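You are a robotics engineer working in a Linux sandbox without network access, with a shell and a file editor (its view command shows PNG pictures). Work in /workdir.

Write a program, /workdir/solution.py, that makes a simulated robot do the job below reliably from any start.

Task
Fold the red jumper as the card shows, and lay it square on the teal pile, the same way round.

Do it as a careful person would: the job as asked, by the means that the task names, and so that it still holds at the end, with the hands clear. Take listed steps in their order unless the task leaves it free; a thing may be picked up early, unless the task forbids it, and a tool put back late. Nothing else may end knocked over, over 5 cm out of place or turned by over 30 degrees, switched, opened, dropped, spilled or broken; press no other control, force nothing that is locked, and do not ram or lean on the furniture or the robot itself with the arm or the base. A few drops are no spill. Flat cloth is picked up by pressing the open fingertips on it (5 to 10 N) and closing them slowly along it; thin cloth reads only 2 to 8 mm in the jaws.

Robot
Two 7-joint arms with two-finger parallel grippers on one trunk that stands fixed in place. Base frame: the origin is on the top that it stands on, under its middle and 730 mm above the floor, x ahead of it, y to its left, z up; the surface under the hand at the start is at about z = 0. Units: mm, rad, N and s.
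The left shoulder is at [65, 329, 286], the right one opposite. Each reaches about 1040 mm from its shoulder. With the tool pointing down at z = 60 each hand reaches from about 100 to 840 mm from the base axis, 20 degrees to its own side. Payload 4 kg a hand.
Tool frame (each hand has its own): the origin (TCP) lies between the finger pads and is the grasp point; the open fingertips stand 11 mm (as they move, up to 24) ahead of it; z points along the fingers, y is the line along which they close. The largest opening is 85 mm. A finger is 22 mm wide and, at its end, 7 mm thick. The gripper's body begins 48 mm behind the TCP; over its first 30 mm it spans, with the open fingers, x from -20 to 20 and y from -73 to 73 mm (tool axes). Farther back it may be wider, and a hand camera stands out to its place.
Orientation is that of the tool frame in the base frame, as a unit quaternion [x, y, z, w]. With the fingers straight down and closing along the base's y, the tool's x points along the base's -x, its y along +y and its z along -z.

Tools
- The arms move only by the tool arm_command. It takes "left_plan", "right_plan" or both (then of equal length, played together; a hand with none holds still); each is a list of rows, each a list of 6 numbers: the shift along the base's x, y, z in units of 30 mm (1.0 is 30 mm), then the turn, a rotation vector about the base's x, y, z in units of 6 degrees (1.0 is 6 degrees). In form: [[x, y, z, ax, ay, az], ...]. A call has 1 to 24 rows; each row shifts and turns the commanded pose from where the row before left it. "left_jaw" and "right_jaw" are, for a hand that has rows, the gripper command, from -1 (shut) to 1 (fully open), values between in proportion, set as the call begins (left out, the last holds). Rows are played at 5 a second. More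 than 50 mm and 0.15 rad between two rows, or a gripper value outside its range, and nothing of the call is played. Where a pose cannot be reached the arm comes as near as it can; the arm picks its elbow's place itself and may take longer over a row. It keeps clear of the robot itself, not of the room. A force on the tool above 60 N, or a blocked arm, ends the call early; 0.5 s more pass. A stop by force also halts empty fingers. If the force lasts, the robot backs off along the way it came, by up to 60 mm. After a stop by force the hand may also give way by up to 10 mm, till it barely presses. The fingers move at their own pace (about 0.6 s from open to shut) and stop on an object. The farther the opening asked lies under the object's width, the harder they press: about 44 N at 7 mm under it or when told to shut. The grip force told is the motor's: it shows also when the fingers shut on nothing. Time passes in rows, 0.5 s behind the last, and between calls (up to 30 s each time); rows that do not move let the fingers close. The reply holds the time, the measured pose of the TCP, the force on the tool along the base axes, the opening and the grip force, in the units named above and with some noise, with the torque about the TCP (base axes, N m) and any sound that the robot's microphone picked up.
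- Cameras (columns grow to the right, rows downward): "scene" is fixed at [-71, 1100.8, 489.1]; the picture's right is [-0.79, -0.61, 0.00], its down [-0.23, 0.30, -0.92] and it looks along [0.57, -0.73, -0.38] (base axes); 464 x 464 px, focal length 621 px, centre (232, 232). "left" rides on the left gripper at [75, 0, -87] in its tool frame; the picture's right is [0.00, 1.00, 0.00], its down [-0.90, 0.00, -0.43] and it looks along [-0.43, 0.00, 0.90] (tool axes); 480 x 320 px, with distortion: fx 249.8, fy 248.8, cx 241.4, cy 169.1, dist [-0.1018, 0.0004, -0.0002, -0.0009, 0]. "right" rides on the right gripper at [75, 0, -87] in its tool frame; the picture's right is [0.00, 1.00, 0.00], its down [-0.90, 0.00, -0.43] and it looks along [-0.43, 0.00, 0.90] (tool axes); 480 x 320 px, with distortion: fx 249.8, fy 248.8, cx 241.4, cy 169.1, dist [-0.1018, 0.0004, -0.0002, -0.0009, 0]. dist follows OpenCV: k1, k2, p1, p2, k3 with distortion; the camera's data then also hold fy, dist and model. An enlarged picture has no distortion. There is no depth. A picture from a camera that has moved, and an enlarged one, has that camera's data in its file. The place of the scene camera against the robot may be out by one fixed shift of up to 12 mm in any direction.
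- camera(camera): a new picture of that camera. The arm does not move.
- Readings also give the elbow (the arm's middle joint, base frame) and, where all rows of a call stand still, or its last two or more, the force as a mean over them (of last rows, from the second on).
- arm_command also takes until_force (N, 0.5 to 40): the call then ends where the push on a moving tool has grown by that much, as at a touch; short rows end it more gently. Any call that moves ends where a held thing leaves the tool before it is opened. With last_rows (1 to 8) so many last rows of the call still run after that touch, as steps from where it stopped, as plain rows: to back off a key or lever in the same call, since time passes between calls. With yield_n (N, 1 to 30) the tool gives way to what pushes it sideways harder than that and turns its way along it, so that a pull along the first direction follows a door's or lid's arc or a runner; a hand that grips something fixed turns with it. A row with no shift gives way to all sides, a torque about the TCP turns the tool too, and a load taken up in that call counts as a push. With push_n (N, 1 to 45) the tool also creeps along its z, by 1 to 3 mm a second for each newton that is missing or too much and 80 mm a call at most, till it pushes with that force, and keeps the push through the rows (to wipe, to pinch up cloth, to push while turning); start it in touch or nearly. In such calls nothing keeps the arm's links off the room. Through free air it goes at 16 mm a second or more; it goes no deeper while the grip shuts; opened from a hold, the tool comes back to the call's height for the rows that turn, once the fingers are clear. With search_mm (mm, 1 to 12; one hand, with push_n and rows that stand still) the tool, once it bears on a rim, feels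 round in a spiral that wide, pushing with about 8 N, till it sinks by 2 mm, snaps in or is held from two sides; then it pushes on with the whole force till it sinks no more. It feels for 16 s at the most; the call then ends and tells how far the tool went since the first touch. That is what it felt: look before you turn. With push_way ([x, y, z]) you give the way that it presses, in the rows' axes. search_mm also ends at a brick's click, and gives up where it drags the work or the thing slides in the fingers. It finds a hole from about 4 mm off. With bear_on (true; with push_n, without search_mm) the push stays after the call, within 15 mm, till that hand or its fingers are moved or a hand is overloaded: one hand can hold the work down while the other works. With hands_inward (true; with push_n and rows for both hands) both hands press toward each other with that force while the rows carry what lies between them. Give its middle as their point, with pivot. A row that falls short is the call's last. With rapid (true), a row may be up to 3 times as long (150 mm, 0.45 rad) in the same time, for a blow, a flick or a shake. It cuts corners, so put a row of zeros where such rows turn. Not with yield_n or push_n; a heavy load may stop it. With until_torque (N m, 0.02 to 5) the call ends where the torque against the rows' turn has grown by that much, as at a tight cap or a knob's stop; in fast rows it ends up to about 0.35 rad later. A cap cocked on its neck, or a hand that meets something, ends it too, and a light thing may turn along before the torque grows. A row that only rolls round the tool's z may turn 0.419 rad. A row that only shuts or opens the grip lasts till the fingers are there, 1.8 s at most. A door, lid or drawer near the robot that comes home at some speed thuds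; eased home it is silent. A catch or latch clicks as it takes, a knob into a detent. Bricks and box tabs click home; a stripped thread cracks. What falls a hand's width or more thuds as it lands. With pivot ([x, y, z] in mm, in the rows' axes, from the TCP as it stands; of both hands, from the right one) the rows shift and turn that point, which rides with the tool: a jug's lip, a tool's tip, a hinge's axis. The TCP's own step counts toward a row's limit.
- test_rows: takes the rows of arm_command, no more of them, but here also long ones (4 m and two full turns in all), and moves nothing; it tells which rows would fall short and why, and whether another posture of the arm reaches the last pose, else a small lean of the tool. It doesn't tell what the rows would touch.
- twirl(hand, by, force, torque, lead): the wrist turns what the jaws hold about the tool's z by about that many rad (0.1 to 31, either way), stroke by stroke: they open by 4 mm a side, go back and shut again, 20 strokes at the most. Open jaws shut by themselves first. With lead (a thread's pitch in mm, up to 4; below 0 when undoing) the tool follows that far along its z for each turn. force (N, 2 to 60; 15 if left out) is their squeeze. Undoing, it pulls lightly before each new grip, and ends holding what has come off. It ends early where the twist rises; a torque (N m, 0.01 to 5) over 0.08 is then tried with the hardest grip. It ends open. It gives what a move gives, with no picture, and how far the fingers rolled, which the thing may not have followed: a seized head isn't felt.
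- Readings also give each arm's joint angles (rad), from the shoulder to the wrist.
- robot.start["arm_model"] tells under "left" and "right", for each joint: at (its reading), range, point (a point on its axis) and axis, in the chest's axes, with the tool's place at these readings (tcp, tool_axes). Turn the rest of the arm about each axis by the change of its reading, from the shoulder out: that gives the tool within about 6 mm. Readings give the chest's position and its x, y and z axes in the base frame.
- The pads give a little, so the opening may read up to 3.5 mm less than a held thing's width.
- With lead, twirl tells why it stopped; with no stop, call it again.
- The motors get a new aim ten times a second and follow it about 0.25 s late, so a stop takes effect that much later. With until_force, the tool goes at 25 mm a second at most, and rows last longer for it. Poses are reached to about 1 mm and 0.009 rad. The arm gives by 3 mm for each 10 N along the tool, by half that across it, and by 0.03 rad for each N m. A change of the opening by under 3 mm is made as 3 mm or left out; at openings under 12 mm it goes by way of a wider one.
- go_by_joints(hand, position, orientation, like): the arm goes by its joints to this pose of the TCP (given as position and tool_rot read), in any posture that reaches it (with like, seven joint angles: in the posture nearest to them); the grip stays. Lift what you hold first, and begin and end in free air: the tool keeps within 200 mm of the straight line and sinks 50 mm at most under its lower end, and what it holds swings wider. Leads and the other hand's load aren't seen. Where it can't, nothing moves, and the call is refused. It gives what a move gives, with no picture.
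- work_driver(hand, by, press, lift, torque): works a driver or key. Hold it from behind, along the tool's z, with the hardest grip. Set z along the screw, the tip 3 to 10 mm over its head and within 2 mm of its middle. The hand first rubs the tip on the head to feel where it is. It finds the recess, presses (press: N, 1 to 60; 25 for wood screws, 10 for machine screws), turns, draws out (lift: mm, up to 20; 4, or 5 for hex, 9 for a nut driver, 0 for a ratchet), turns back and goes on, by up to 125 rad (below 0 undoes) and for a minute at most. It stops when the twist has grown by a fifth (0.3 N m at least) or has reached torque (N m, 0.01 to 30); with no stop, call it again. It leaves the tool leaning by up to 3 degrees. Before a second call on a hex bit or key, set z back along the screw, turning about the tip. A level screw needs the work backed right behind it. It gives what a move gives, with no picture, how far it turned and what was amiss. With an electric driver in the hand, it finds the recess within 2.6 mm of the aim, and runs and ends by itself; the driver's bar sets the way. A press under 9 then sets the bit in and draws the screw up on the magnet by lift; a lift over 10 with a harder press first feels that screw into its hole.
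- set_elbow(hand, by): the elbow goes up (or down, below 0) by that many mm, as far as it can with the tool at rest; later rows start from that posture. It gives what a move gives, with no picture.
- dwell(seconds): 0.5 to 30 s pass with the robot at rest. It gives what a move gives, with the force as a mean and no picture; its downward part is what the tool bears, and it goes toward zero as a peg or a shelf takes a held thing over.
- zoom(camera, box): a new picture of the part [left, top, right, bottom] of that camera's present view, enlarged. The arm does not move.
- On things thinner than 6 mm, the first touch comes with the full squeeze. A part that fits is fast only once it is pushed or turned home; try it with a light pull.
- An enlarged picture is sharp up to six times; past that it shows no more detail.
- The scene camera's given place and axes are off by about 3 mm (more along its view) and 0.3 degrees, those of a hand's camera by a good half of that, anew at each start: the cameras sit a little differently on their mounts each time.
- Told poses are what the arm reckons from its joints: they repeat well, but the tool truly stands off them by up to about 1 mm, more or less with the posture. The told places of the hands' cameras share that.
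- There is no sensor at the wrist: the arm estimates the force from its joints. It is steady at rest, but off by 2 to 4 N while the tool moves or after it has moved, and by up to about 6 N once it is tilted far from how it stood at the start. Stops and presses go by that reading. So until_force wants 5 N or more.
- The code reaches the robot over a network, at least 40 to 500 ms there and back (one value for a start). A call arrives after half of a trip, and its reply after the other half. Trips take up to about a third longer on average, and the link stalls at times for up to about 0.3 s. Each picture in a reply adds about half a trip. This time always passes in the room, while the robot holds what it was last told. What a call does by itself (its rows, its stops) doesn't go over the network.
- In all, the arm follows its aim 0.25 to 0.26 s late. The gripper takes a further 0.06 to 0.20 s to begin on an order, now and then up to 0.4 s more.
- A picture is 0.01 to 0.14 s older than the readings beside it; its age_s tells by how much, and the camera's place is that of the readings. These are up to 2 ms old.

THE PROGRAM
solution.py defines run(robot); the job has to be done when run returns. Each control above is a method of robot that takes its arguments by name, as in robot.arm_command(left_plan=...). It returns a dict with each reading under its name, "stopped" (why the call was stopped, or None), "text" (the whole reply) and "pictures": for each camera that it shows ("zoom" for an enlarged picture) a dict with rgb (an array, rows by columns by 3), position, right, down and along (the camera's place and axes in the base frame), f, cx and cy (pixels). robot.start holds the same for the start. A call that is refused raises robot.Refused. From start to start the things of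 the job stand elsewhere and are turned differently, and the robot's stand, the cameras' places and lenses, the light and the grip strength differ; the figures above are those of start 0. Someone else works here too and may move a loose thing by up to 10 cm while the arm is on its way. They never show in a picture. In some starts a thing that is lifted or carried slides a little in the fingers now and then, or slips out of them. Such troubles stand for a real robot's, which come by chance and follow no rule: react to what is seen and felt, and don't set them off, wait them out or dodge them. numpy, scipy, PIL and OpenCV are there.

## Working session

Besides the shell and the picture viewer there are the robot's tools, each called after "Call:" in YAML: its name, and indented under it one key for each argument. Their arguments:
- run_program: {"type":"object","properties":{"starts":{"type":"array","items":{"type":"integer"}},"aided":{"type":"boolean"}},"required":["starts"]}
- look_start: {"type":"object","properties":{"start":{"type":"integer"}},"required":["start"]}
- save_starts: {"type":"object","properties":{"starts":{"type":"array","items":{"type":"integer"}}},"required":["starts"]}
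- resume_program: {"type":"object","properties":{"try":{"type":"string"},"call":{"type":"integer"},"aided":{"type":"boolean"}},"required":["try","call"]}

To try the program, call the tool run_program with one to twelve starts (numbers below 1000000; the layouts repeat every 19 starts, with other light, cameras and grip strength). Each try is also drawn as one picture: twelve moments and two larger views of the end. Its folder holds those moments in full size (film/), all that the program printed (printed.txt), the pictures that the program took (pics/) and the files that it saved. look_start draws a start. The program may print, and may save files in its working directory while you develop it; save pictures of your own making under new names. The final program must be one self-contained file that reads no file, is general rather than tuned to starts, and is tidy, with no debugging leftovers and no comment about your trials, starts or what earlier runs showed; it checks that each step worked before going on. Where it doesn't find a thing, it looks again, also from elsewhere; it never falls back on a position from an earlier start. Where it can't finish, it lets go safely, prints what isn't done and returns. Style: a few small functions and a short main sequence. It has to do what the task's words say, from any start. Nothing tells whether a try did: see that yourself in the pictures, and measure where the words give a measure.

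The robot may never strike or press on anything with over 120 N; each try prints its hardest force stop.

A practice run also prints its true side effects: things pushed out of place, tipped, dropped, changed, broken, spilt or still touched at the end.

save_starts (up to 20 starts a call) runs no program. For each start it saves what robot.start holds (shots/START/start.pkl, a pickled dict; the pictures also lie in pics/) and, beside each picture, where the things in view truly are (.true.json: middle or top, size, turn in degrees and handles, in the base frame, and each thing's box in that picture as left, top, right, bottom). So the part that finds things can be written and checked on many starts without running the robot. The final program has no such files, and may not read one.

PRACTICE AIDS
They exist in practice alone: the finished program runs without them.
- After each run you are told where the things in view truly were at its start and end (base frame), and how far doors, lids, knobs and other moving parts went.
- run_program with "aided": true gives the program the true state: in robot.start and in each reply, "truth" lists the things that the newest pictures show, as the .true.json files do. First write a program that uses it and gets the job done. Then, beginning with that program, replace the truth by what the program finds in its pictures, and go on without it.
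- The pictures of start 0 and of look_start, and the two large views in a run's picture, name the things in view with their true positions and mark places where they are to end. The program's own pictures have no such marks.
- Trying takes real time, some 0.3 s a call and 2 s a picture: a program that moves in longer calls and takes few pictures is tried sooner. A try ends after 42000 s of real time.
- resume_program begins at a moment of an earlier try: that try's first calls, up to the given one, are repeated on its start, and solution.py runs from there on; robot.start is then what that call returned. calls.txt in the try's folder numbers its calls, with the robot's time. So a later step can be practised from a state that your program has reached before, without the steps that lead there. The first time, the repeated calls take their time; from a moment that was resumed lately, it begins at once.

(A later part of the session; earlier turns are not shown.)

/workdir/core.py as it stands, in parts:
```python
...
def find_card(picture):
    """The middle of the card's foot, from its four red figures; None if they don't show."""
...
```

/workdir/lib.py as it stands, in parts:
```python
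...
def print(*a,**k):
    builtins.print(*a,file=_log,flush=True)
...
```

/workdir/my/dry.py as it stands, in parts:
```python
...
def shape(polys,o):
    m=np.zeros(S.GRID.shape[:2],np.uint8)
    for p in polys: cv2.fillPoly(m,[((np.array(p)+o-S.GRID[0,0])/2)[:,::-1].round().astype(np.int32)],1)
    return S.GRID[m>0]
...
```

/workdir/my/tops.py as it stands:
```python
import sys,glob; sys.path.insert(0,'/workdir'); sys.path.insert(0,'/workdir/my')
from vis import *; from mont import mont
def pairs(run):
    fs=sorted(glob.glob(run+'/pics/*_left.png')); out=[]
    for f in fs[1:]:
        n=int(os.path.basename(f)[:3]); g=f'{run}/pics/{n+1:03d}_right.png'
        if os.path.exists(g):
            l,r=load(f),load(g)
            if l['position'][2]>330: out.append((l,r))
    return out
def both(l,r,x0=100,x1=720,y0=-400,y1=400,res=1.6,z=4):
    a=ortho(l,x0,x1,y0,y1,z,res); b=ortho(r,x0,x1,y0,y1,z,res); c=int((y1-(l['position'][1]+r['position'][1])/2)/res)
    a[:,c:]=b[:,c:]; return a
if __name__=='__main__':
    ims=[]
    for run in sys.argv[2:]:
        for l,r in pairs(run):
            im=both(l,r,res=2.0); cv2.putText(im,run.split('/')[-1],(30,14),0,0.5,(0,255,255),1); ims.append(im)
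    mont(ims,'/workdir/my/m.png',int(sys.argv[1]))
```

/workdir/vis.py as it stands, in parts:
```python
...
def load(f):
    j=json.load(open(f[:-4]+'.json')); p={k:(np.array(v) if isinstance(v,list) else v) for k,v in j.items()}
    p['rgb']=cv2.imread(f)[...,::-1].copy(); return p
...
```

Call:
run_program:
  starts: [19,20,21,24,25,28,30,31,33,35,36,37]
  aided: true

```text
start 19: the program ran to its end; ended at 297 s after 128 calls; force stops 0; side effects: none; picture: runs/023_start19/film.png
truly, at the start (base frame, mm): red jumper middle [374.0, 121.0, 24.0], its own corners (two of the hem, then the upper outer ends) [[390.0, 217.0, 5.0], [460.0, 32.0, 3.0], [397.0, 77.0, 9.0], [319.0, 117.0, 3.0]], the middle of its top edge [440.0, 143.0, 1.0], 20% lying open; folding card middle [558.0, 605.0, 133.0], turned -88.0 degrees; folded teal jumper middle [288.0, 611.0, 38.0], turned -74.0 degrees; folded teal jumper middle [289.0, 633.0, 13.0], turned -77.0 degrees
truly, at the end (base frame, mm): red jumper middle [381.0, -447.0, 20.0], its own corners (two of the hem, then the upper outer ends) [[353.0, -392.0, 5.0], [459.0, -409.0, 5.0], [414.0, -481.0, 13.0], [331.0, -461.0, 14.0]], the middle of its top edge [431.0, -422.0, 6.0], 18% lying open; folded teal jumper middle [288.0, 611.0, 38.0], turned -74.0 degrees; folded teal jumper middle [289.0, 633.0, 13.0], turned -77.0 degrees; folding card middle [558.0, 605.0, 133.0], turned -88.0 degrees

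start 20: the program ran to its end; ended at 304 s after 127 calls; force stops 0; side effects: none; picture: runs/023_start20/film.png
truly, at the start (base frame, mm): red jumper middle [493.0, 283.0, 24.0], its own corners (two of the hem, then the upper outer ends) [[519.0, 377.0, 5.0], [569.0, 186.0, 3.0], [512.0, 238.0, 9.0], [438.0, 285.0, 3.0]], the middle of its top edge [561.0, 298.0, 1.0], 20% lying open; folding card middle [609.0, 670.0, 133.0], turned -90.0 degrees; folded teal jumper middle [335.0, 649.0, 38.0], turned -54.0 degrees; folded teal jumper middle [338.0, 664.0, 13.0], turned -56.0 degrees
truly, at the end (base frame, mm): red jumper middle [489.0, -384.0, 20.0], its own corners (two of the hem, then the upper outer ends) [[490.0, -275.0, 7.0], [570.0, -346.0, 6.0], [500.0, -429.0, 14.0], [437.0, -396.0, 1.0]], the middle of its top edge [536.0, -404.0, 5.0], 20% lying open; folded teal jumper middle [349.0, 644.0, 38.0], turned -48.0 degrees; folded teal jumper middle [349.0, 658.0, 13.0], turned -51.0 degrees; folding card middle [609.0, 670.0, 133.0], turned -90.0 degrees

start 21: the program ran to its end; ended at 289 s after 125 calls; force stops 0; side effects: none; picture: runs/023_start21/film.png
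truly, at the start (base frame, mm): red jumper middle [384.0, -32.0, 24.0], its own corners (two of the hem, then the upper outer ends) [[404.0, 64.0, 5.0], [466.0, -124.0, 3.0], [405.0, -76.0, 9.0], [329.0, -33.0, 3.0]], the middle of its top edge [451.0, -12.0, 1.0], 20% lying open; folding card middle [554.0, 309.0, 133.0], turned -91.0 degrees; folded teal jumper middle [274.0, 418.0, 38.0], turned -115.0 degrees
truly, at the end (base frame, mm): red jumper middle [396.0, -658.0, 21.0], its own corners (two of the hem, then the upper outer ends) [[363.0, -620.0, 4.0], [473.0, -620.0, 4.0], [419.0, -694.0, 11.0], [349.0, -679.0, 13.0]], the middle of its top edge [444.0, -665.0, 4.0], 18% lying open; folded teal jumper middle [274.0, 418.0, 38.0], turned -115.0 degrees; folded teal jumper middle [278.0, 421.0, 13.0], turned -118.0 degrees; folding card middle [554.0, 309.0, 133.0], turned -91.0 degrees

start 24: the program ran to its end; ended at 346 s after 139 calls; force stops 0; side effects: none; picture: runs/023_start24/film.png
truly, at the start (base frame, mm): red jumper middle [423.0, -104.0, 24.0], its own corners (two of the hem, then the upper outer ends) [[455.0, -12.0, 5.0], [494.0, -206.0, 3.0], [439.0, -151.0, 9.0], [369.0, -99.0, 3.0]], the middle of its top edge [492.0, -93.0, 1.0], 20% lying open; folding card middle [557.0, 319.0, 133.0], turned -89.0 degrees; folded teal jumper middle [288.0, 343.0, 38.0], turned -71.0 degrees; folded teal jumper middle [289.0, 363.0, 13.0], turned -74.0 degrees
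truly, at the end (base frame, mm): red jumper middle [431.0, -642.0, 20.0], its own corners (two of the hem, then the upper outer ends) [[418.0, -594.0, 3.0], [506.0, -616.0, 4.0], [457.0, -679.0, 11.0], [380.0, -652.0, 9.0]], the middle of its top edge [478.0, -639.0, 5.0], 19% lying open; folded teal jumper middle [288.0, 343.0, 38.0], turned -71.0 degrees; folded teal jumper middle [289.0, 363.0, 13.0], turned -74.0 degrees; folding card middle [557.0, 319.0, 133.0], turned -89.0 degrees

start 25: the program ran to its end; ended at 333 s after 127 calls; force stops 0; side effects: none; picture: runs/023_start25/film.png
truly, at the start (base frame, mm): red jumper middle [479.0, -91.0, 24.0], its own corners (two of the hem, then the upper outer ends) [[520.0, -2.0, 5.0], [540.0, -199.0, 3.0], [491.0, -139.0, 9.0], [426.0, -80.0, 3.0]], the middle of its top edge [549.0, -86.0, 1.0], 20% lying open; folded teal jumper middle [331.0, 268.0, 38.0], turned -66.0 degrees; folding card middle [614.0, 325.0, 133.0], turned -89.0 degrees; folded teal jumper middle [331.0, 287.0, 13.0], turned -69.0 degrees
truly, at the end (base frame, mm): red jumper middle [492.0, -725.0, 20.0], its own corners (two of the hem, then the upper outer ends) [[499.0, -616.0, 7.0], [560.0, -725.0, 4.0], [496.0, -766.0, 8.0], [441.0, -731.0, 1.0]], the middle of its top edge [536.0, -745.0, 9.0], 19% lying open; folded teal jumper middle [331.0, 268.0, 38.0], turned -66.0 degrees; folded teal jumper middle [331.0, 287.0, 13.0], turned -69.0 degrees; folding card middle [614.0, 325.0, 133.0], turned -89.0 degrees

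start 28: the program ran to its end; ended at 339 s after 129 calls; force stops 0; side effects: none; picture: runs/023_start28/film.png
truly, at the start (base frame, mm): red jumper middle [459.0, 272.0, 24.0], its own corners (two of the hem, then the upper outer ends) [[469.0, 369.0, 5.0], [550.0, 189.0, 3.0], [485.0, 230.0, 9.0], [404.0, 265.0, 3.0]], the middle of its top edge [524.0, 298.0, 1.0], 20% lying open; folded teal jumper middle [330.0, 678.0, 38.0], turned -81.0 degrees; folded teal jumper middle [333.0, 694.0, 13.0], turned -84.0 degrees; folding card middle [610.0, 702.0, 133.0], turned -90.0 degrees
truly, at the end (base frame, mm): red jumper middle [464.0, -346.0, 20.0], its own corners (two of the hem, then the upper outer ends) [[418.0, -301.0, 4.0], [543.0, -301.0, 5.0], [502.0, -379.0, 10.0], [422.0, -362.0, 15.0]], the middle of its top edge [512.0, -308.0, 2.0], 18% lying open; folded teal jumper middle [330.0, 678.0, 38.0], turned -81.0 degrees; folded teal jumper middle [333.0, 694.0, 13.0], turned -84.0 degrees; folding card middle [610.0, 702.0, 133.0], turned -90.0 degrees

start 30: the program ran to its end; ended at 301 s after 128 calls; force stops 0; side effects: none; picture: runs/023_start30/film.png
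truly, at the start (base frame, mm): red jumper middle [429.0, -15.0, 24.0], its own corners (two of the hem, then the upper outer ends) [[421.0, 82.0, 5.0], [534.0, -80.0, 3.0], [462.0, -51.0, 9.0], [377.0, -32.0, 3.0]], the middle of its top edge [488.0, 23.0, 1.0], 20% lying open; folding card middle [607.0, 362.0, 133.0], turned -89.0 degrees; folded teal jumper middle [336.0, 388.0, 38.0], turned -93.0 degrees; folded teal jumper middle [345.0, 395.0, 13.0], turned -95.0 degrees
truly, at the end (base frame, mm): red jumper middle [431.0, -597.0, 19.0], its own corners (two of the hem, then the upper outer ends) [[374.0, -568.0, 3.0], [506.0, -543.0, 5.0], [468.0, -630.0, 17.0], [396.0, -611.0, 17.0]], the middle of its top edge [477.0, -539.0, 2.0], 20% lying open; folded teal jumper middle [336.0, 388.0, 38.0], turned -93.0 degrees; folded teal jumper middle [345.0, 395.0, 13.0], turned -95.0 degrees; folding card middle [607.0, 362.0, 133.0], turned -89.0 degrees

start 31: the program ran to its end; ended at 303 s after 127 calls; force stops 0; side effects: none; picture: runs/023_start31/film.png
truly, at the start (base frame, mm): red jumper middle [394.0, -89.0, 24.0], its own corners (two of the hem, then the upper outer ends) [[406.0, 8.0, 5.0], [483.0, -174.0, 3.0], [419.0, -131.0, 9.0], [339.0, -95.0, 3.0]], the middle of its top edge [459.0, -64.0, 1.0], 20% lying open; folding card middle [555.0, 346.0, 133.0], turned -90.0 degrees; folded teal jumper middle [272.0, 388.0, 38.0], turned -111.0 degrees
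truly, at the end (base frame, mm): red jumper middle [408.0, -624.0, 22.0], its own corners (two of the hem, then the upper outer ends) [[357.0, -581.0, 5.0], [474.0, -573.0, 6.0], [440.0, -660.0, 9.0], [362.0, -646.0, 19.0]], the middle of its top edge [454.0, -616.0, 5.0], 17% lying open; folded teal jumper middle [272.0, 388.0, 38.0], turned -111.0 degrees; folded teal jumper middle [276.0, 392.0, 13.0], turned -114.0 degrees; folding card middle [555.0, 346.0, 133.0], turned -90.0 degrees

start 33: the program ran to its end; ended at 359 s after 139 calls; force stops 0; side effects: none; picture: runs/023_start33/film.png
truly, at the start (base frame, mm): red jumper middle [441.0, 191.0, 24.0], its own corners (two of the hem, then the upper outer ends) [[473.0, 283.0, 5.0], [511.0, 89.0, 3.0], [457.0, 144.0, 9.0], [387.0, 196.0, 3.0]], the middle of its top edge [510.0, 202.0, 1.0], 20% lying open; folded teal jumper middle [278.0, 641.0, 38.0], turned -123.0 degrees; folding card middle [561.0, 670.0, 133.0], turned -88.0 degrees; folded teal jumper middle [285.0, 643.0, 13.0], turned -125.0 degrees
truly, at the end (base frame, mm): red jumper middle [444.0, -383.0, 21.0], its own corners (two of the hem, then the upper outer ends) [[431.0, -335.0, 3.0], [522.0, -372.0, 4.0], [468.0, -422.0, 13.0], [395.0, -393.0, 10.0]], the middle of its top edge [492.0, -390.0, 4.0], 18% lying open; folded teal jumper middle [278.0, 641.0, 38.0], turned -123.0 degrees; folded teal jumper middle [285.0, 643.0, 13.0], turned -125.0 degrees; folding card middle [561.0, 670.0, 133.0], turned -88.0 degrees

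start 35: the program ran to its end; ended at 309 s after 132 calls; force stops 0; side effects: none; picture: runs/023_start35/film.png
truly, at the start (base frame, mm): red jumper middle [496.0, 22.0, 24.0], its own corners (two of the hem, then the upper outer ends) [[505.0, 120.0, 5.0], [588.0, -60.0, 3.0], [522.0, -19.0, 9.0], [442.0, 15.0, 3.0]], the middle of its top edge [560.0, 49.0, 1.0], 20% lying open
truly, at the end (base frame, mm): red jumper middle [480.0, -526.0, 20.0], its own corners (two of the hem, then the upper outer ends) [[432.0, -481.0, 4.0], [557.0, -467.0, 6.0], [524.0, -555.0, 13.0], [436.0, -546.0, 15.0]], the middle of its top edge [524.0, -473.0, 2.0], 19% lying open; folded teal jumper middle [323.0, 444.0, 38.0], turned -90.0 degrees; folded teal jumper middle [329.0, 452.0, 13.0], turned -92.0 degrees; folding card middle [604.0, 428.0, 133.0], turned -89.0 degrees

start 36: the program ran to its end; ended at 321 s after 141 calls; force stops 0; side effects: none; picture: runs/023_start36/film.png
truly, at the start (base frame, mm): red jumper middle [502.0, 233.0, 24.0], its own corners (two of the hem, then the upper outer ends) [[504.0, 330.0, 5.0], [601.0, 158.0, 3.0], [532.0, 193.0, 9.0], [449.0, 221.0, 3.0]], the middle of its top edge [565.0, 265.0, 1.0], 20% lying open; folding card middle [610.0, 620.0, 133.0], turned -90.0 degrees; folded teal jumper middle [329.0, 684.0, 38.0], turned -115.0 degrees; folded teal jumper middle [333.0, 688.0, 13.0], turned -118.0 degrees
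truly, at the end (base frame, mm): red jumper middle [488.0, -431.0, 22.0], its own corners (two of the hem, then the upper outer ends) [[432.0, -389.0, 3.0], [565.0, -386.0, 4.0], [525.0, -461.0, 7.0], [448.0, -455.0, 18.0]], the middle of its top edge [537.0, -389.0, 2.0], 17% lying open; folded teal jumper middle [329.0, 684.0, 38.0], turned -114.0 degrees; folded teal jumper middle [333.0, 687.0, 13.0], turned -117.0 degrees; folding card middle [610.0, 620.0, 133.0], turned -90.0 degrees

start 37: the program ran to its end; ended at 274 s after 116 calls; force stops 1, the hardest at 78 N; side effects: none; picture: runs/023_start37/film.png
truly, at the start (base frame, mm): red jumper middle [409.0, 68.0, 24.0], its own corners (two of the hem, then the upper outer ends) [[436.0, 162.0, 5.0], [484.0, -30.0, 3.0], [427.0, 22.0, 9.0], [355.0, 71.0, 3.0]], the middle of its top edge [478.0, 82.0, 1.0], 20% lying open; folded teal jumper middle [285.0, 397.0, 38.0], turned -97.0 degrees; folding card middle [563.0, 459.0, 133.0], turned -89.0 degrees; folded teal jumper middle [292.0, 403.0, 13.0], turned -100.0 degrees
truly, at the end (base frame, mm): red jumper middle [423.0, -621.0, 21.0], its own corners (two of the hem, then the upper outer ends) [[417.0, -523.0, 8.0], [501.0, -583.0, 6.0], [437.0, -664.0, 17.0], [372.0, -641.0, 5.0]], the middle of its top edge [474.0, -631.0, 7.0], 18% lying open; folded teal jumper middle [285.0, 397.0, 38.0], turned -97.0 degrees; folded teal jumper middle [292.0, 403.0, 13.0], turned -100.0 degrees; folding card middle [563.0, 459.0, 133.0], turned -89.0 degrees
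```

```bash
cd /workdir && for d in runs/023_start*; do echo "== $d"; grep -E "TROUBLE|REFUSED|Trouble" $d/log.txt | cut -c1-420; done; echo; for d in runs/023_start*; do echo "== $d"; grep -E "^\[(down|flipped|placed|stroked|pat)" $d/log.txt | awk '/flipped/||NR>=9' | cut -c1-160; done
```

```text
== runs/023_start19
== runs/023_start20
== runs/023_start21
== runs/023_start24
== runs/023_start25
== runs/023_start28
== runs/023_start30
== runs/023_start31
   TROUBLE arm_command stopped in row 3 (right hand): the held thing left the tool; the commanded pose is now the measured one [] [([274.3, -29.6, 38.9], [0.557, 0.67, -0.405, 2.323, -0.023, -0.178, -2.391], [283.0, 197.9, 617.1]), ([273.3, -167.9, 24.0], [0.646, 0.548, -0.028, 2.471, 0.38, 0.094, 0.513], [238.2, -203.1, 644.9])]
== runs/023_start33
== runs/023_start35
== runs/023_start36
== runs/023_start37
   TROUBLE arm_command stopped in row 19 (right hand): the force on the tool passed its limit at 78 N (the readings are from after the stop); the commanded pose is now the measured one [] [([339.3, 313.2, 223.9], [-0.094, 0.049, -0.161, 2.105, 0.012, 0.993, -0.855], [79.1, 337.0, 706.0]), ([414.6, -628.0, 149.1], [-0.785, 0.532, -0.138, 1.696, 0.106, 0.911, 0.602], [207.1, -484.0, 649.0])]
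    raise Trouble(f"a move ended {miss:.0f} mm short ({self.state['stopped'] or 'out of reach'})")
<run_path>.Trouble: a move ended 85 mm short (stopped in row 19 (right hand): the force on the tool passed its limit at 78 N (the readings are from after the stop); the commanded pose is now the measured one)

== runs/023_start19
[flipped] t=98.8 real=394 l:[566, 106, 8, -90, -10, 0] F[1, -1, 3] w0.0 sw26 r:[567, -127, 8, -90, -10, 0] F[1, 1, 1] w0.0 sw-2
[down] t=251.0 real=502 l:[244, 54, -3, 90, 7, 0] F[-1, 0, 6] w64.8 sw-4 r:[311, -169, 170, 90, 0, 0] F[2, -1, 1] w39.9 sw2
[down] t=258.1 real=508 l:[276, 52, 17, 90, 5, -19] F[0, -1, 1] w0.0 sw8 r:[244, -75, -2, 90, 7, 0] F[0, 0, 7] w64.8 sw-2
[placed] t=271.2 real=519 l:[298, 683, 71, 106, -40, -24] F[-1, -2, 0] w0.0 sw-16 r:[333, 561, 70, 85, -11, 48] F[3, 1, 2] w0.0 sw46
[stroked] t=285.3 real=528 l:[326, 626, 50, 107, -6, -2] F[-1, -1, 1] w84.7 sw-6 r:[331, 183, 220, 45, 0, 0] F[1, -1, 2] w30.1 sw14
[pat] t=290.9 real=532 l:[219, 643, 58, 16, -10, -3] F[-1, -2, 0] w47.9 sw4 r:[331, 183, 220, 45, 0, 0] F[1, -1, 2] w30.1 sw14
[pat] t=295.6 real=535 l:[246, 551, 57, 16, -10, -3] F[0, -2, 0] w47.9 sw4 r:[331, 183, 220, 45, 0, 0] F[1, 0, 2] w30.1 sw14
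== runs/023_start20
[flipped] t=106.6 real=451 l:[567, 134, 9, 90, -10, 0] F[1, 2, 0] w0.0 sw-2 r:[566, -96, 10, 90, -10, 0] F[0, 1, -2] w0.0 sw16
[down] t=255.2 real=552 l:[363, 181, 170, 90, 0, 0] F[0, 3, 0] w40.0 sw0 r:[244, -44, -2, 90, 7, 0] F[3, 0, 2] w63.9 sw0
[down] t=261.9 real=558 l:[245, 85, -2, 90, 7, 0] F[-1, 1, 6] w64.4 sw-4 r:[276, -44, 17, 90, 6, 19] F[1, -1, -1] w0.0 sw4
[placed] t=276.5 real=569 l:[321, 718, 70, 127, -26, -33] F[1, 0, 1] w0.0 sw-26 r:[399, 617, 70, 101, 11, 60] F[2, 0, -1] w0.0 sw44
[stroked] t=293.0 real=581 l:[369, 674, 49, 128, -5, -3] F[0, 1, 2] w84.8 sw-18 r:[382, 219, 217, 45, 0, 0] F[1, -2, 0] w29.9 sw12
[pat] t=298.7 real=585 l:[263, 653, 58, 37, -8, -6] F[0, 1, 2] w47.9 sw-4 r:[382, 219, 217, 45, 0, 0] F[1, -2, 0] w29.9 sw12
[pat] t=302.7 real=587 l:[321, 578, 58, 38, -7, -6] F[0, 2, 2] w47.9 sw-4 r:[382, 219, 217, 45, 0, 0] F[0, -2, 0] w29.9 sw12
== runs/023_start21
[flipped] t=108.1 real=405 l:[567, -21, 9, -90, -9, 0] F[0, 0, 0] w0.0 sw46 r:[566, -252, 10, -90, -9, 0] F[0, 0, -1] w0.0 sw-4
[down] t=243.9 real=500 l:[238, -71, 0, 90, 7, 0] F[1, 2, 5] w52.1 sw-8 r:[307, -296, 170, 90, 0, -1] F[-1, 0, -1] w40.1 sw0
[down] t=250.2 real=505 l:[264, -71, 17, 90, 7, -34] F[-1, -2, 1] w0.0 sw16 r:[238, -200, 1, 90, 5, -13] F[0, 0, 3] w52.1 sw-2
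[placed] t=265.0 real=518 l:[340, 462, 71, 65, -37, 8] F[-2, 0, 1] w0.0 sw-14 r:[287, 344, 69, 65, -37, 28] F[-1, -1, -2] w0.0 sw56
[stroked] t=278.2 real=527 l:[313, 402, 49, 65, -5, 2] F[0, 0, 1] w84.7 sw-6 r:[326, -9, 219, 45, 0, 0] F[1, 0, -1] w30.0 sw18
[pat] t=284.0 real=531 l:[244, 487, 58, -25, -9, 4] F[-1, 0, 0] w48.1 sw-4 r:[326, -9, 219, 45, 0, 0] F[1, 0, -1] w30.0 sw18
[pat] t=287.6 real=533 l:[204, 400, 57, -24, -16, 2] F[0, 0, 1] w48.1 sw0 r:[326, -9, 219, 45, 0, 0] F[1, 0, -1] w30.0 sw18
== runs/023_start24
[flipped] t=119.7 real=422 l:[566, -8, 8, -90, -10, 0] F[-1, 1, 0] w0.0 sw38 r:[566, -240, 8, -90, -10, 0] F[1, 1, 0] w0.0 sw2
[down] t=277.7 real=531 l:[244, -59, -2, 89, 7, 0] F[-2, 2, 7] w64.6 sw-8 r:[310, -283, 170, 90, 0, 0] F[0, 2, 1] w40.0 sw2
[down] t=286.2 real=537 l:[276, -60, 17, 90, 7, -32] F[-2, 1, 0] w0.0 sw18 r:[244, -188, -2, 90, 4, -10] F[-1, 1, 6] w64.6 sw2
[placed] t=299.2 real=548 l:[295, 419, 70, 109, -39, -26] F[-2, 1, 0] w0.0 sw-30 r:[337, 297, 70, 104, -31, 11] F[0, 0, 0] w0.0 sw54
[stroked] t=314.1 real=557 l:[309, 413, 50, 109, -6, -2] F[-1, 1, 1] w84.8 sw-14 r:[330, -82, 221, 45, 0, 0] F[-2, 0, 0] w30.1 sw12
[stroked] t=323.2 real=563 l:[327, 362, 49, 109, -6, -2] F[-2, 1, -1] w85.1 sw-14 r:[330, -82, 221, 45, 0, 0] F[-2, 0, 0] w30.1 sw12
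[stroked] t=332.3 real=568 l:[344, 309, 50, 109, -6, -2] F[-1, 1, 1] w85.1 sw-14 r:[330, -82, 221, 45, 0, 0] F[-2, 0, 0] w30.1 sw12
[pat] t=338.4 real=572 l:[219, 375, 58, 19, -12, -4] F[-2, 1, 1] w48.3 sw-8 r:[330, -82, 221, 45, 0, 0] F[-2, 0, 0] w30.1 sw12
[pat] t=343.4 real=575 l:[250, 284, 57, 19, -9, -3] F[-1, 1, 1] w48.3 sw-6 r:[330, -82, 221, 45, 0, 0] F[-2, 1, 0] w30.1 sw12
== runs/023_start25
[flipped] t=121.9 real=455 l:[566, -89, 9, -90, -10, 0] F[-1, -1, -1] w0.0 sw46 r:[566, -321, 8, -90, -10, 0] F[-1, 0, 2] w0.0 sw8
[down] t=278.6 real=563 l:[243, -142, 1, 90, 11, 0] F[0, 1, 4] w64.4 sw-14 r:[371, -366, 171, 90, 0, 0] F[0, 0, 0] w40.0 sw2
[down] t=288.2 real=571 l:[276, -142, 16, 90, 11, -48] F[0, 2, 0] w0.0 sw22 r:[244, -270, 5, 89, 9, -28] F[0, 0, 9] w64.4 sw4
[placed] t=302.4 real=582 l:[334, 342, 71, 114, -37, -29] F[-4, 2, 0] w0.0 sw-24 r:[384, 224, 70, 109, -32, 6] F[-1, 0, 0] w0.0 sw54
[stroked] t=319.6 real=594 l:[368, 287, 49, 114, -5, -3] F[0, 1, -1] w84.8 sw-12 r:[392, -158, 220, 45, 0, 0] F[0, 0, 0] w30.0 sw14
[pat] t=325.8 real=598 l:[261, 293, 58, 24, -9, -4] F[-1, 2, -1] w48.0 sw-4 r:[392, -158, 220, 45, 0, 0] F[0, 0, 0] w30.0 sw16
[pat] t=331.7 real=602 l:[299, 204, 58, 24, -9, -4] F[-1, 0, -2] w48.0 sw-2 r:[392, -158, 220, 45, 0, 0] F[0, 0, 0] w30.0 sw16
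== runs/023_start28
[flipped] t=113.2 real=453 l:[566, 170, 9, 90, -10, 0] F[0, 0, 0] w0.0 sw-8 r:[567, -59, 10, 90, -10, 0] F[0, 0, 0] w0.0 sw16
[down] t=285.9 real=571 l:[367, 219, 171, 90, 0, 0] F[0, 0, 0] w40.0 sw0 r:[237, -8, 2, 90, 11, 0] F[0, -2, 4] w52.0 sw-2
[down] t=294.1 real=578 l:[238, 120, 2, 90, 10, 2] F[0, 0, 5] w52.0 sw-8 r:[264, -7, 17, 90, 10, 21] F[0, 0, 2] w0.0 sw-6
[placed] t=308.2 real=592 l:[363, 752, 69, 98, -38, -14] F[1, -1, -1] w0.0 sw-18 r:[383, 627, 74, 69, 6, 64] F[1, 2, 2] w0.0 sw58
[stroked] t=325.2 real=602 l:[372, 689, 51, 99, -6, -1] F[0, 0, 0] w84.8 sw-8 r:[387, 253, 220, 45, 0, 0] F[0, 0, -1] w30.0 sw20
[pat] t=332.9 real=607 l:[268, 723, 59, 9, -10, -2] F[-1, 0, -1] w48.0 sw4 r:[387, 253, 220, 45, 0, 0] F[0, 0, -1] w30.0 sw20
[pat] t=337.1 real=609 l:[284, 627, 58, 9, -10, -2] F[-1, 0, 0] w48.0 sw4 r:[387, 253, 220, 45, 0, 0] F[1, 0, -1] w30.0 sw20
== runs/023_start30
[flipped] t=111.4 real=443 l:[566, 31, 10, -90, -10, 0] F[0, 0, -2] w0.0 sw38 r:[566, -200, 9, -90, -10, 0] F[-1, 0, 0] w0.0 sw-8
[down] t=257.0 real=543 l:[241, -19, -1, 90, 7, 0] F[0, 1, 6] w58.4 sw-6 r:[363, -244, 170, 90, 0, 0] F[0, 0, 0] w40.0 sw2
[down] t=263.8 real=548 l:[271, -20, 17, 90, 7, -25] F[1, 0, 0] w0.0 sw12 r:[241, -148, -1, 90, 5, -3] F[-1, 1, 8] w58.8 sw-2
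[placed] t=277.1 real=559 l:[377, 453, 70, 89, -36, -11] F[2, 0, -1] w0.0 sw-8 r:[372, 326, 70, 82, -33, 23] F[-1, 0, -1] w0.0 sw54
[stroked] t=290.2 real=568 l:[379, 389, 50, 88, -6, 0] F[-2, 0, 0] w84.8 sw-2 r:[384, -39, 219, 45, 0, 0] F[-1, 1, -1] w30.0 sw16
[pat] t=295.7 real=571 l:[283, 440, 58, -2, -10, 1] F[2, 0, 0] w48.0 sw4 r:[384, -39, 219, 45, 0, 0] F[-1, 1, -1] w30.0 sw16
[pat] t=299.4 real=574 l:[280, 346, 58, -3, -10, 0] F[0, 0, 0] w48.0 sw6 r:[384, -39, 219, 45, 0, 0] F[-1, 1, -1] w30.0 sw16
== runs/023_start31
[flipped] t=111.4 real=413 l:[566, 11, 8, -90, -10, 0] F[0, 1, 0] w0.0 sw36 r:[566, -221, 8, -90, -10, 0] F[1, 0, 2] w0.0 sw-6
[down] t=257.3 real=514 l:[242, -39, -5, 90, 3, 0] F[0, 2, 7] w65.2 sw-2 r:[311, -265, 170, 90, 0, 0] F[2, 1, 0] w40.0 sw2
[down] t=264.4 real=520 l:[276, -40, 17, 90, 3, -25] F[-2, -1, -2] w0.0 sw16 r:[244, -168, -5, 90, 0, -2] F[-1, 2, 13] w60.9 sw2
[placed] t=277.2 real=531 l:[328, 436, 69, 69, -38, 5] F[-1, 1, 2] w0.0 sw-14 r:[281, 318, 70, 69, -38, 26] F[0, 1, 0] w0.0 sw52
[stroked] t=290.9 real=540 l:[315, 373, 50, 69, -5, 2] F[0, 2, 1] w84.7 sw-6 r:[331, -42, 220, 45, 0, 0] F[1, 2, 1] w29.9 sw14
[pat] t=296.9 real=544 l:[241, 453, 58, -21, -9, 4] F[1, 1, 0] w48.1 sw-2 r:[331, -42, 220, 45, 0, 0] F[1, 2, 1] w29.9 sw14
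[pat] t=301.1 real=546 l:[207, 364, 57, -21, -16, 3] F[0, 1, 1] w48.1 sw0 r:[331, -42, 220, 45, 0, 0] F[0, 2, 0] w29.9 sw14
== runs/023_start33
[flipped] t=118.2 real=451 l:[567, 135, 9, 90, -10, 0] F[-2, -1, 0] w0.0 sw-2 r:[565, -97, 10, 90, -10, 0] F[1, 0, -1] w0.0 sw18
[down] t=286.1 real=562 l:[319, 179, 170, 90, 0, 0] F[-1, -1, 0] w39.9 sw0 r:[244, -44, 0, 90, 11, 0] F[0, -2, 5] w64.8 sw-6
[down] t=293.2 real=568 l:[243, 85, 0, 90, 11, 0] F[-2, 0, 7] w64.8 sw-8 r:[276, -43, 18, 90, 8, 17] F[1, 0, 1] w0.0 sw0
[placed] t=309.6 real=581 l:[338, 681, 70, 56, -35, 16] F[-1, 0, 0] w0.0 sw-20 r:[270, 572, 71, 50, -19, 50] F[0, 1, 3] w0.0 sw54
[stroked] t=325.6 real=592 l:[344, 667, 50, 58, -5, 3] F[-2, 1, 1] w84.7 sw-10 r:[340, 214, 220, 45, 0, 0] F[1, 1, -1] w30.1 sw24
[stroked] t=335.7 real=598 l:[314, 621, 49, 57, -5, 3] F[-2, 0, 1] w85.0 sw-10 r:[340, 214, 220, 45, 0, 0] F[1, 1, -1] w30.1 sw24
[stroked] t=345.6 real=604 l:[285, 575, 50, 58, -5, 3] F[-3, 0, 2] w84.7 sw-8 r:[340, 214, 220, 45, 0, 0] F[1, 1, -1] w30.1 sw24
[pat] t=352.5 real=608 l:[257, 712, 58, -32, -8, 5] F[0, 1, 1] w47.9 sw-2 r:[340, 214, 220, 45, 0, 0] F[1, 1, -2] w30.1 sw24
[pat] t=357.2 real=610 l:[206, 631, 58, -33, -8, 5] F[-1, -1, 0] w47.9 sw-2 r:[340, 214, 220, 45, 0, 0] F[1, 1, -2] w30.1 sw24
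== runs/023_start35
[flipped] t=112.3 real=422 l:[567, 95, 10, -90, -10, 0] F[-2, -2, 1] w0.0 sw22 r:[567, -136, 9, -90, -10, 0] F[2, 0, 0] w0.0 sw2
[down] t=266.0 real=527 l:[244, 45, -2, 90, 7, 0] F[-3, 0, 7] w64.4 sw-6 r:[360, -179, 170, 90, 0, 0] F[1, -1, 1] w40.0 sw2
[down] t=272.2 real=532 l:[277, 44, 18, 90, 6, -19] F[-3, -1, 1] w0.0 sw10 r:[244, -84, -2, 90, 7, 0] F[2, 0, 7] w64.4 sw-2
[placed] t=283.7 real=541 l:[350, 514, 70, 93, -41, -14] F[-4, -2, 1] w0.0 sw-4 r:[354, 386, 70, 83, -30, 29] F[3, 2, 0] w0.0 sw46
[stroked] t=297.8 real=551 l:[363, 451, 50, 92, -6, 0] F[-2, 0, 0] w85.0 sw2 r:[380, 19, 220, 45, 0, 0] F[2, 0, 1] w29.9 sw12
[pat] t=303.5 real=555 l:[264, 494, 57, 2, -10, -1] F[-3, -1, 0] w47.9 sw8 r:[380, 19, 220, 45, 0, 0] F[2, 0, 1] w29.9 sw12
[pat] t=307.6 real=557 l:[267, 399, 57, 2, -10, 0] F[-3, -1, 0] w47.9 sw10 r:[380, 19, 220, 45, 0, 0] F[2, 0, 1] w29.9 sw12
== runs/023_start36
[flipped] t=105.7 real=421 l:[566, 106, 10, -90, -10, 0] F[-1, 1, 1] w0.0 sw24 r:[566, -127, 8, -90, -10, 0] F[1, 1, 2] w0.0 sw-2
[down] t=255.7 real=525 l:[240, 54, -1, 90, 7, 0] F[-2, 1, 8] w58.8 sw-4 r:[366, -169, 170, 90, 0, 0] F[0, 0, 1] w39.9 sw2
[down] t=262.1 real=530 l:[270, 54, 16, 90, 5, -18] F[-2, 0, 0] w0.0 sw8 r:[241, -74, -1, 90, 7, 0] F[1, -2, 11] w58.8 sw-2
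[placed] t=277.8 real=543 l:[387, 729, 71, 65, -37, 8] F[-1, 0, 1] w0.0 sw-4 r:[332, 614, 69, 48, -6, 60] F[1, 0, 2] w0.0 sw52
[stroked] t=290.5 real=553 l:[387, 720, 50, 66, -5, 2] F[-2, 0, 0] w84.9 sw4 r:[386, 257, 220, 45, 0, 0] F[1, 2, 2] w30.0 sw22
[stroked] t=299.2 real=558 l:[365, 670, 49, 65, -6, 2] F[-1, 0, 1] w85.2 sw2 r:[386, 257, 220, 45, 0, 0] F[1, 2, 2] w30.0 sw22
[stroked] t=307.8 real=564 l:[342, 620, 51, 66, -5, 2] F[-2, 0, 0] w85.2 sw2 r:[386, 257, 220, 45, 0, 0] F[1, 2, 2] w30.0 sw22
[pat] t=313.3 real=567 l:[296, 753, 58, -24, -9, 4] F[-1, 0, 1] w48.3 sw16 r:[386, 257, 220, 45, 0, 0] F[1, 2, 2] w30.0 sw22
[pat] t=318.7 real=570 l:[257, 667, 58, -25, -9, 4] F[-1, 1, 1] w48.3 sw12 r:[386, 257, 220, 45, 0, 0] F[1, 2, 2] w30.0 sw22
== runs/023_start37
[flipped] t=76.2 real=436 l:[566, -77, 10, -90, -10, 0] F[-1, -1, -1] w0.0 sw44 r:[567, -309, 9, -90, -10, 0] F[1, 0, 1] w0.0 sw10
[down] t=235.1 real=546 l:[281, -128, 17, 90, 7, -44] F[-1, -2, -4] w0.0 sw28 r:[245, -256, -1, 90, 3, -21] F[0, 0, 10] w69.2 sw8
[placed] t=248.9 real=558 l:[322, 459, 70, 84, -38, -7] F[-4, -2, -1] w0.0 sw-30 r:[307, 332, 69, 81, -41, 20] F[-1, 2, 1] w0.0 sw62
[stroked] t=263.6 real=567 l:[329, 393, 50, 83, -6, 0] F[-2, -1, 0] w84.8 sw-14 r:[343, -31, 220, 45, 0, 0] F[1, 0, 2] w30.0 sw20
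[pat] t=269.3 real=571 l:[238, 453, 59, -7, -10, 1] F[-2, -1, 0] w48.0 sw-10 r:[343, -31, 220, 45, 0, 0] F[2, 0, 2] w30.0 sw20
[pat] t=273.2 real=573 l:[227, 358, 58, -7, -12, 1] F[-1, -1, -1] w48.0 sw-6 r:[343, -31, 220, 45, 0, 0] F[1, 0, 2] w30.0 sw20
```

```bash
cd /workdir && for d in runs/023_start*; do head -1 $d/log.txt | sed 's/.*card/card/'; done; head -30 runs/023_start37/log.txt | cut -c1-200
```

```text
card [468. 600.] pile [285.  612.5] 16.250033378601074 y -10.0
card [520. 664.] pile [335.4 648.7] 37.34010696411133 y 19.0
card [464. 308.] pile [274.2 420.4] -24.565048217773438 y -137.0
card [468. 320.] pile [286.4 347.3] 19.10272979736328 y -125.0
card [528. 320.] pile [330.2 270.9] 23.801406860351562 y -205.40706654482386
card [524. 700.] pile [329.6 682.6] 8.809050559997559 y 55.0
card [520. 360.] pile [336.1 390.5] -2.8990936279296875 y -85.0
card [468. 340.] pile [275.5 387.7] -20.87366485595703 y -105.0
card [476. 664.] pile [278.1 643. ] -32.38034439086914 y 19.0
card [516. 424.] pile [319. 448.] 2.0 y -21.0
card [524. 616.] pile [326.6 686.2] -24.565048217773438 y -10.0
card [476. 252.] pile [286. 399.] -7.162345886230469 y -193.0
variant {'half': 308, 'z1': 180, 'hem_a': 24, 'spread': 3, 'pull': 20, 'flip_z': 7, 'cuff_v': 48, 'untwist': 0, 'land': 40, 'bite': 24, 'tilt': 7, 'press': 1.5, 'short': 6, 'roll': -45, 'out_z': 76, '
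[heap] t=32.2 real=22 l:[414, 115, 181, 90, 0, 0] F[0, -2, -2] w40.5 sw6 r:[413, -104, 180, -90, 0, 0] F[-1, 0, 0] w40.5 sw-2
    tips [427.1 144.3] [462.1 -24.7] [31.  54.4]
[heap] t=34.7 real=24 l:[445, 168, 179, 90, 0, 0] F[-1, -1, -1] w40.5 sw4 r:[445, -50, 180, -90, 0, 0] F[-1, -2, 0] w40.5 sw-4
    tips [427.2 144.2] [464.7 -21.6] [1.4 1.5]
[heap held] t=42.9 real=185 l:[339, 314, 200, 45, 0, 0] F[-1, -2, 0] w84.8 sw2 r:[417, 66, 14, 0, 0, 1] F[0, 0, 11] w18.5 sw12
   TROUBLE arm_command stopped in row 19 (right hand): the force on the tool passed its limit at 78 N (the readings are from after the stop); the commanded pose is now the measured one [] [([339.3, 31
Traceback (most recent call last):
  File "solution.py", line 675, in repeat
    step(arms, frame, points, *hand)
    ~~~~^^^^^^^^^^^^^^^^^^^^^^^^^^^^
  File "solution.py", line 532, in lay_out
    grips, y = locate_cuffs(arms), line.origin[1] + 35
               ~~~~~~~~~~~~^^^^^^
  File "solution.py", line 866, in locate_cuffs
    arms.move({'right':[pose((x,c[1]-100),130,0),pose((x,max(y-520,arms.card[1]-1050)),130,0)]}); arms.hold(['right'],85)
    ~~~~~~~~~^^^^^^^^^^^^^^^^^^^^^^^^^^^^^^^^^^^^^^^^^^^^^^^^^^^^^^^^^^^^^^^^^^^^^^^^^^^^^^^^^^^
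  File "solution.py", line 240, in move
    raise Trouble(f"a move ended {miss:.0f} mm short ({self.state['stopped'] or 'out of reach'})")
<run_path>.Trouble: a move ended 85 mm short (stopped in row 19 (right hand): the force on the tool passed its limit at 78 N (the readings are from after the stop); the commanded pose is now the measu

[look] t=56.9 real=422 l:[339, -63, 380, 83, 0, 6] F[-1, 0, 0] w40.0 sw20 r:[338, -324, 381, -90, 1, -6] F[2, -2, 1] w40.5 sw0
    lay_out fault -45 160:130/-130 220:136/-136 280:142/-140 340:330/-332 ends 160 364
    hem [183.3 -80. ] [ 183.3 -306. ] 364.7
[down] t=69.2 real=430 l:[166, -79, 6, -90, 8, -16] F[-2, 0, 2] w34.5 sw-8 r:[166, -306, 8, -93, -10, -32] F[3, 1, 6] w34.5 sw0
[shut] t=70.6 real=431 l:[183, -80, 4, -91, 8, -15] F[-3, -2, -1] w0.0 sw-4 r:[183, -305, 6, -93, -8, -30] F[0, 0, 1] w0.0 sw-2
[pinched] t=70.6 real=431 l:[183, -80, 4, -91, 8, -15] F[-3, -2, -1] w0.0 sw-4 r:[183, -305, 6, -93, -8, -30] F[0, 0, 1] w0.0 sw-2
      left [1.447, 0.63, 0.157, 2.241, 1.185, -0.026, -0.941] [96.0, 84.0, 625.1]
      right [0.902, 0.709, 0.084, 2.492, 0.419, 0.469, -2.875] [234.1, -118.0, 604.9]
[flipped] t=76.2 real=436 l:[566, -77, 10, -90, -10, 0] F[-1, -1, -1] w0.0 sw44 r:[567, -309, 9, -90, -10, 0] F[1, 0, 1] w0.0 sw10
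```

```bash
cd /workdir && ls runs/023_start37/pics | head -20; python3 - <<'E'
import sys,glob; sys.path.insert(0,'/workdir'); sys.path.insert(0,'/workdir/my')
from tops import load
import core as S, cv2, numpy as np
fs=sorted(glob.glob('runs/023_start37/pics/*.png'))[3:7]
for f in fs: print(f,S.find_card(load(f)))
ims=[cv2.copyMakeBorder(i,0,464-i.shape[0],0,480-i.shape[1],0) for i in map(cv2.imread,fs[:3])]
cv2.imwrite('my/m.png',np.hstack(ims))
E
```

```text
000_left.json
000_left.png
000_right.json
000_right.png
000_scene.json
000_scene.png
001_scene.json
001_scene.png
007_scene.json
007_scene.png
009_left.json
009_left.png
010_scene.json
010_scene.png
012_left.json
012_left.png
013_right.json
013_right.png
016_left.json
016_left.png
runs/023_start37/pics/001_scene.png [500. 472.]
runs/023_start37/pics/007_scene.png [500. 472.]
runs/023_start37/pics/009_left.png [476. 252.]
runs/023_start37/pics/010_scene.png [500. 472.]
```

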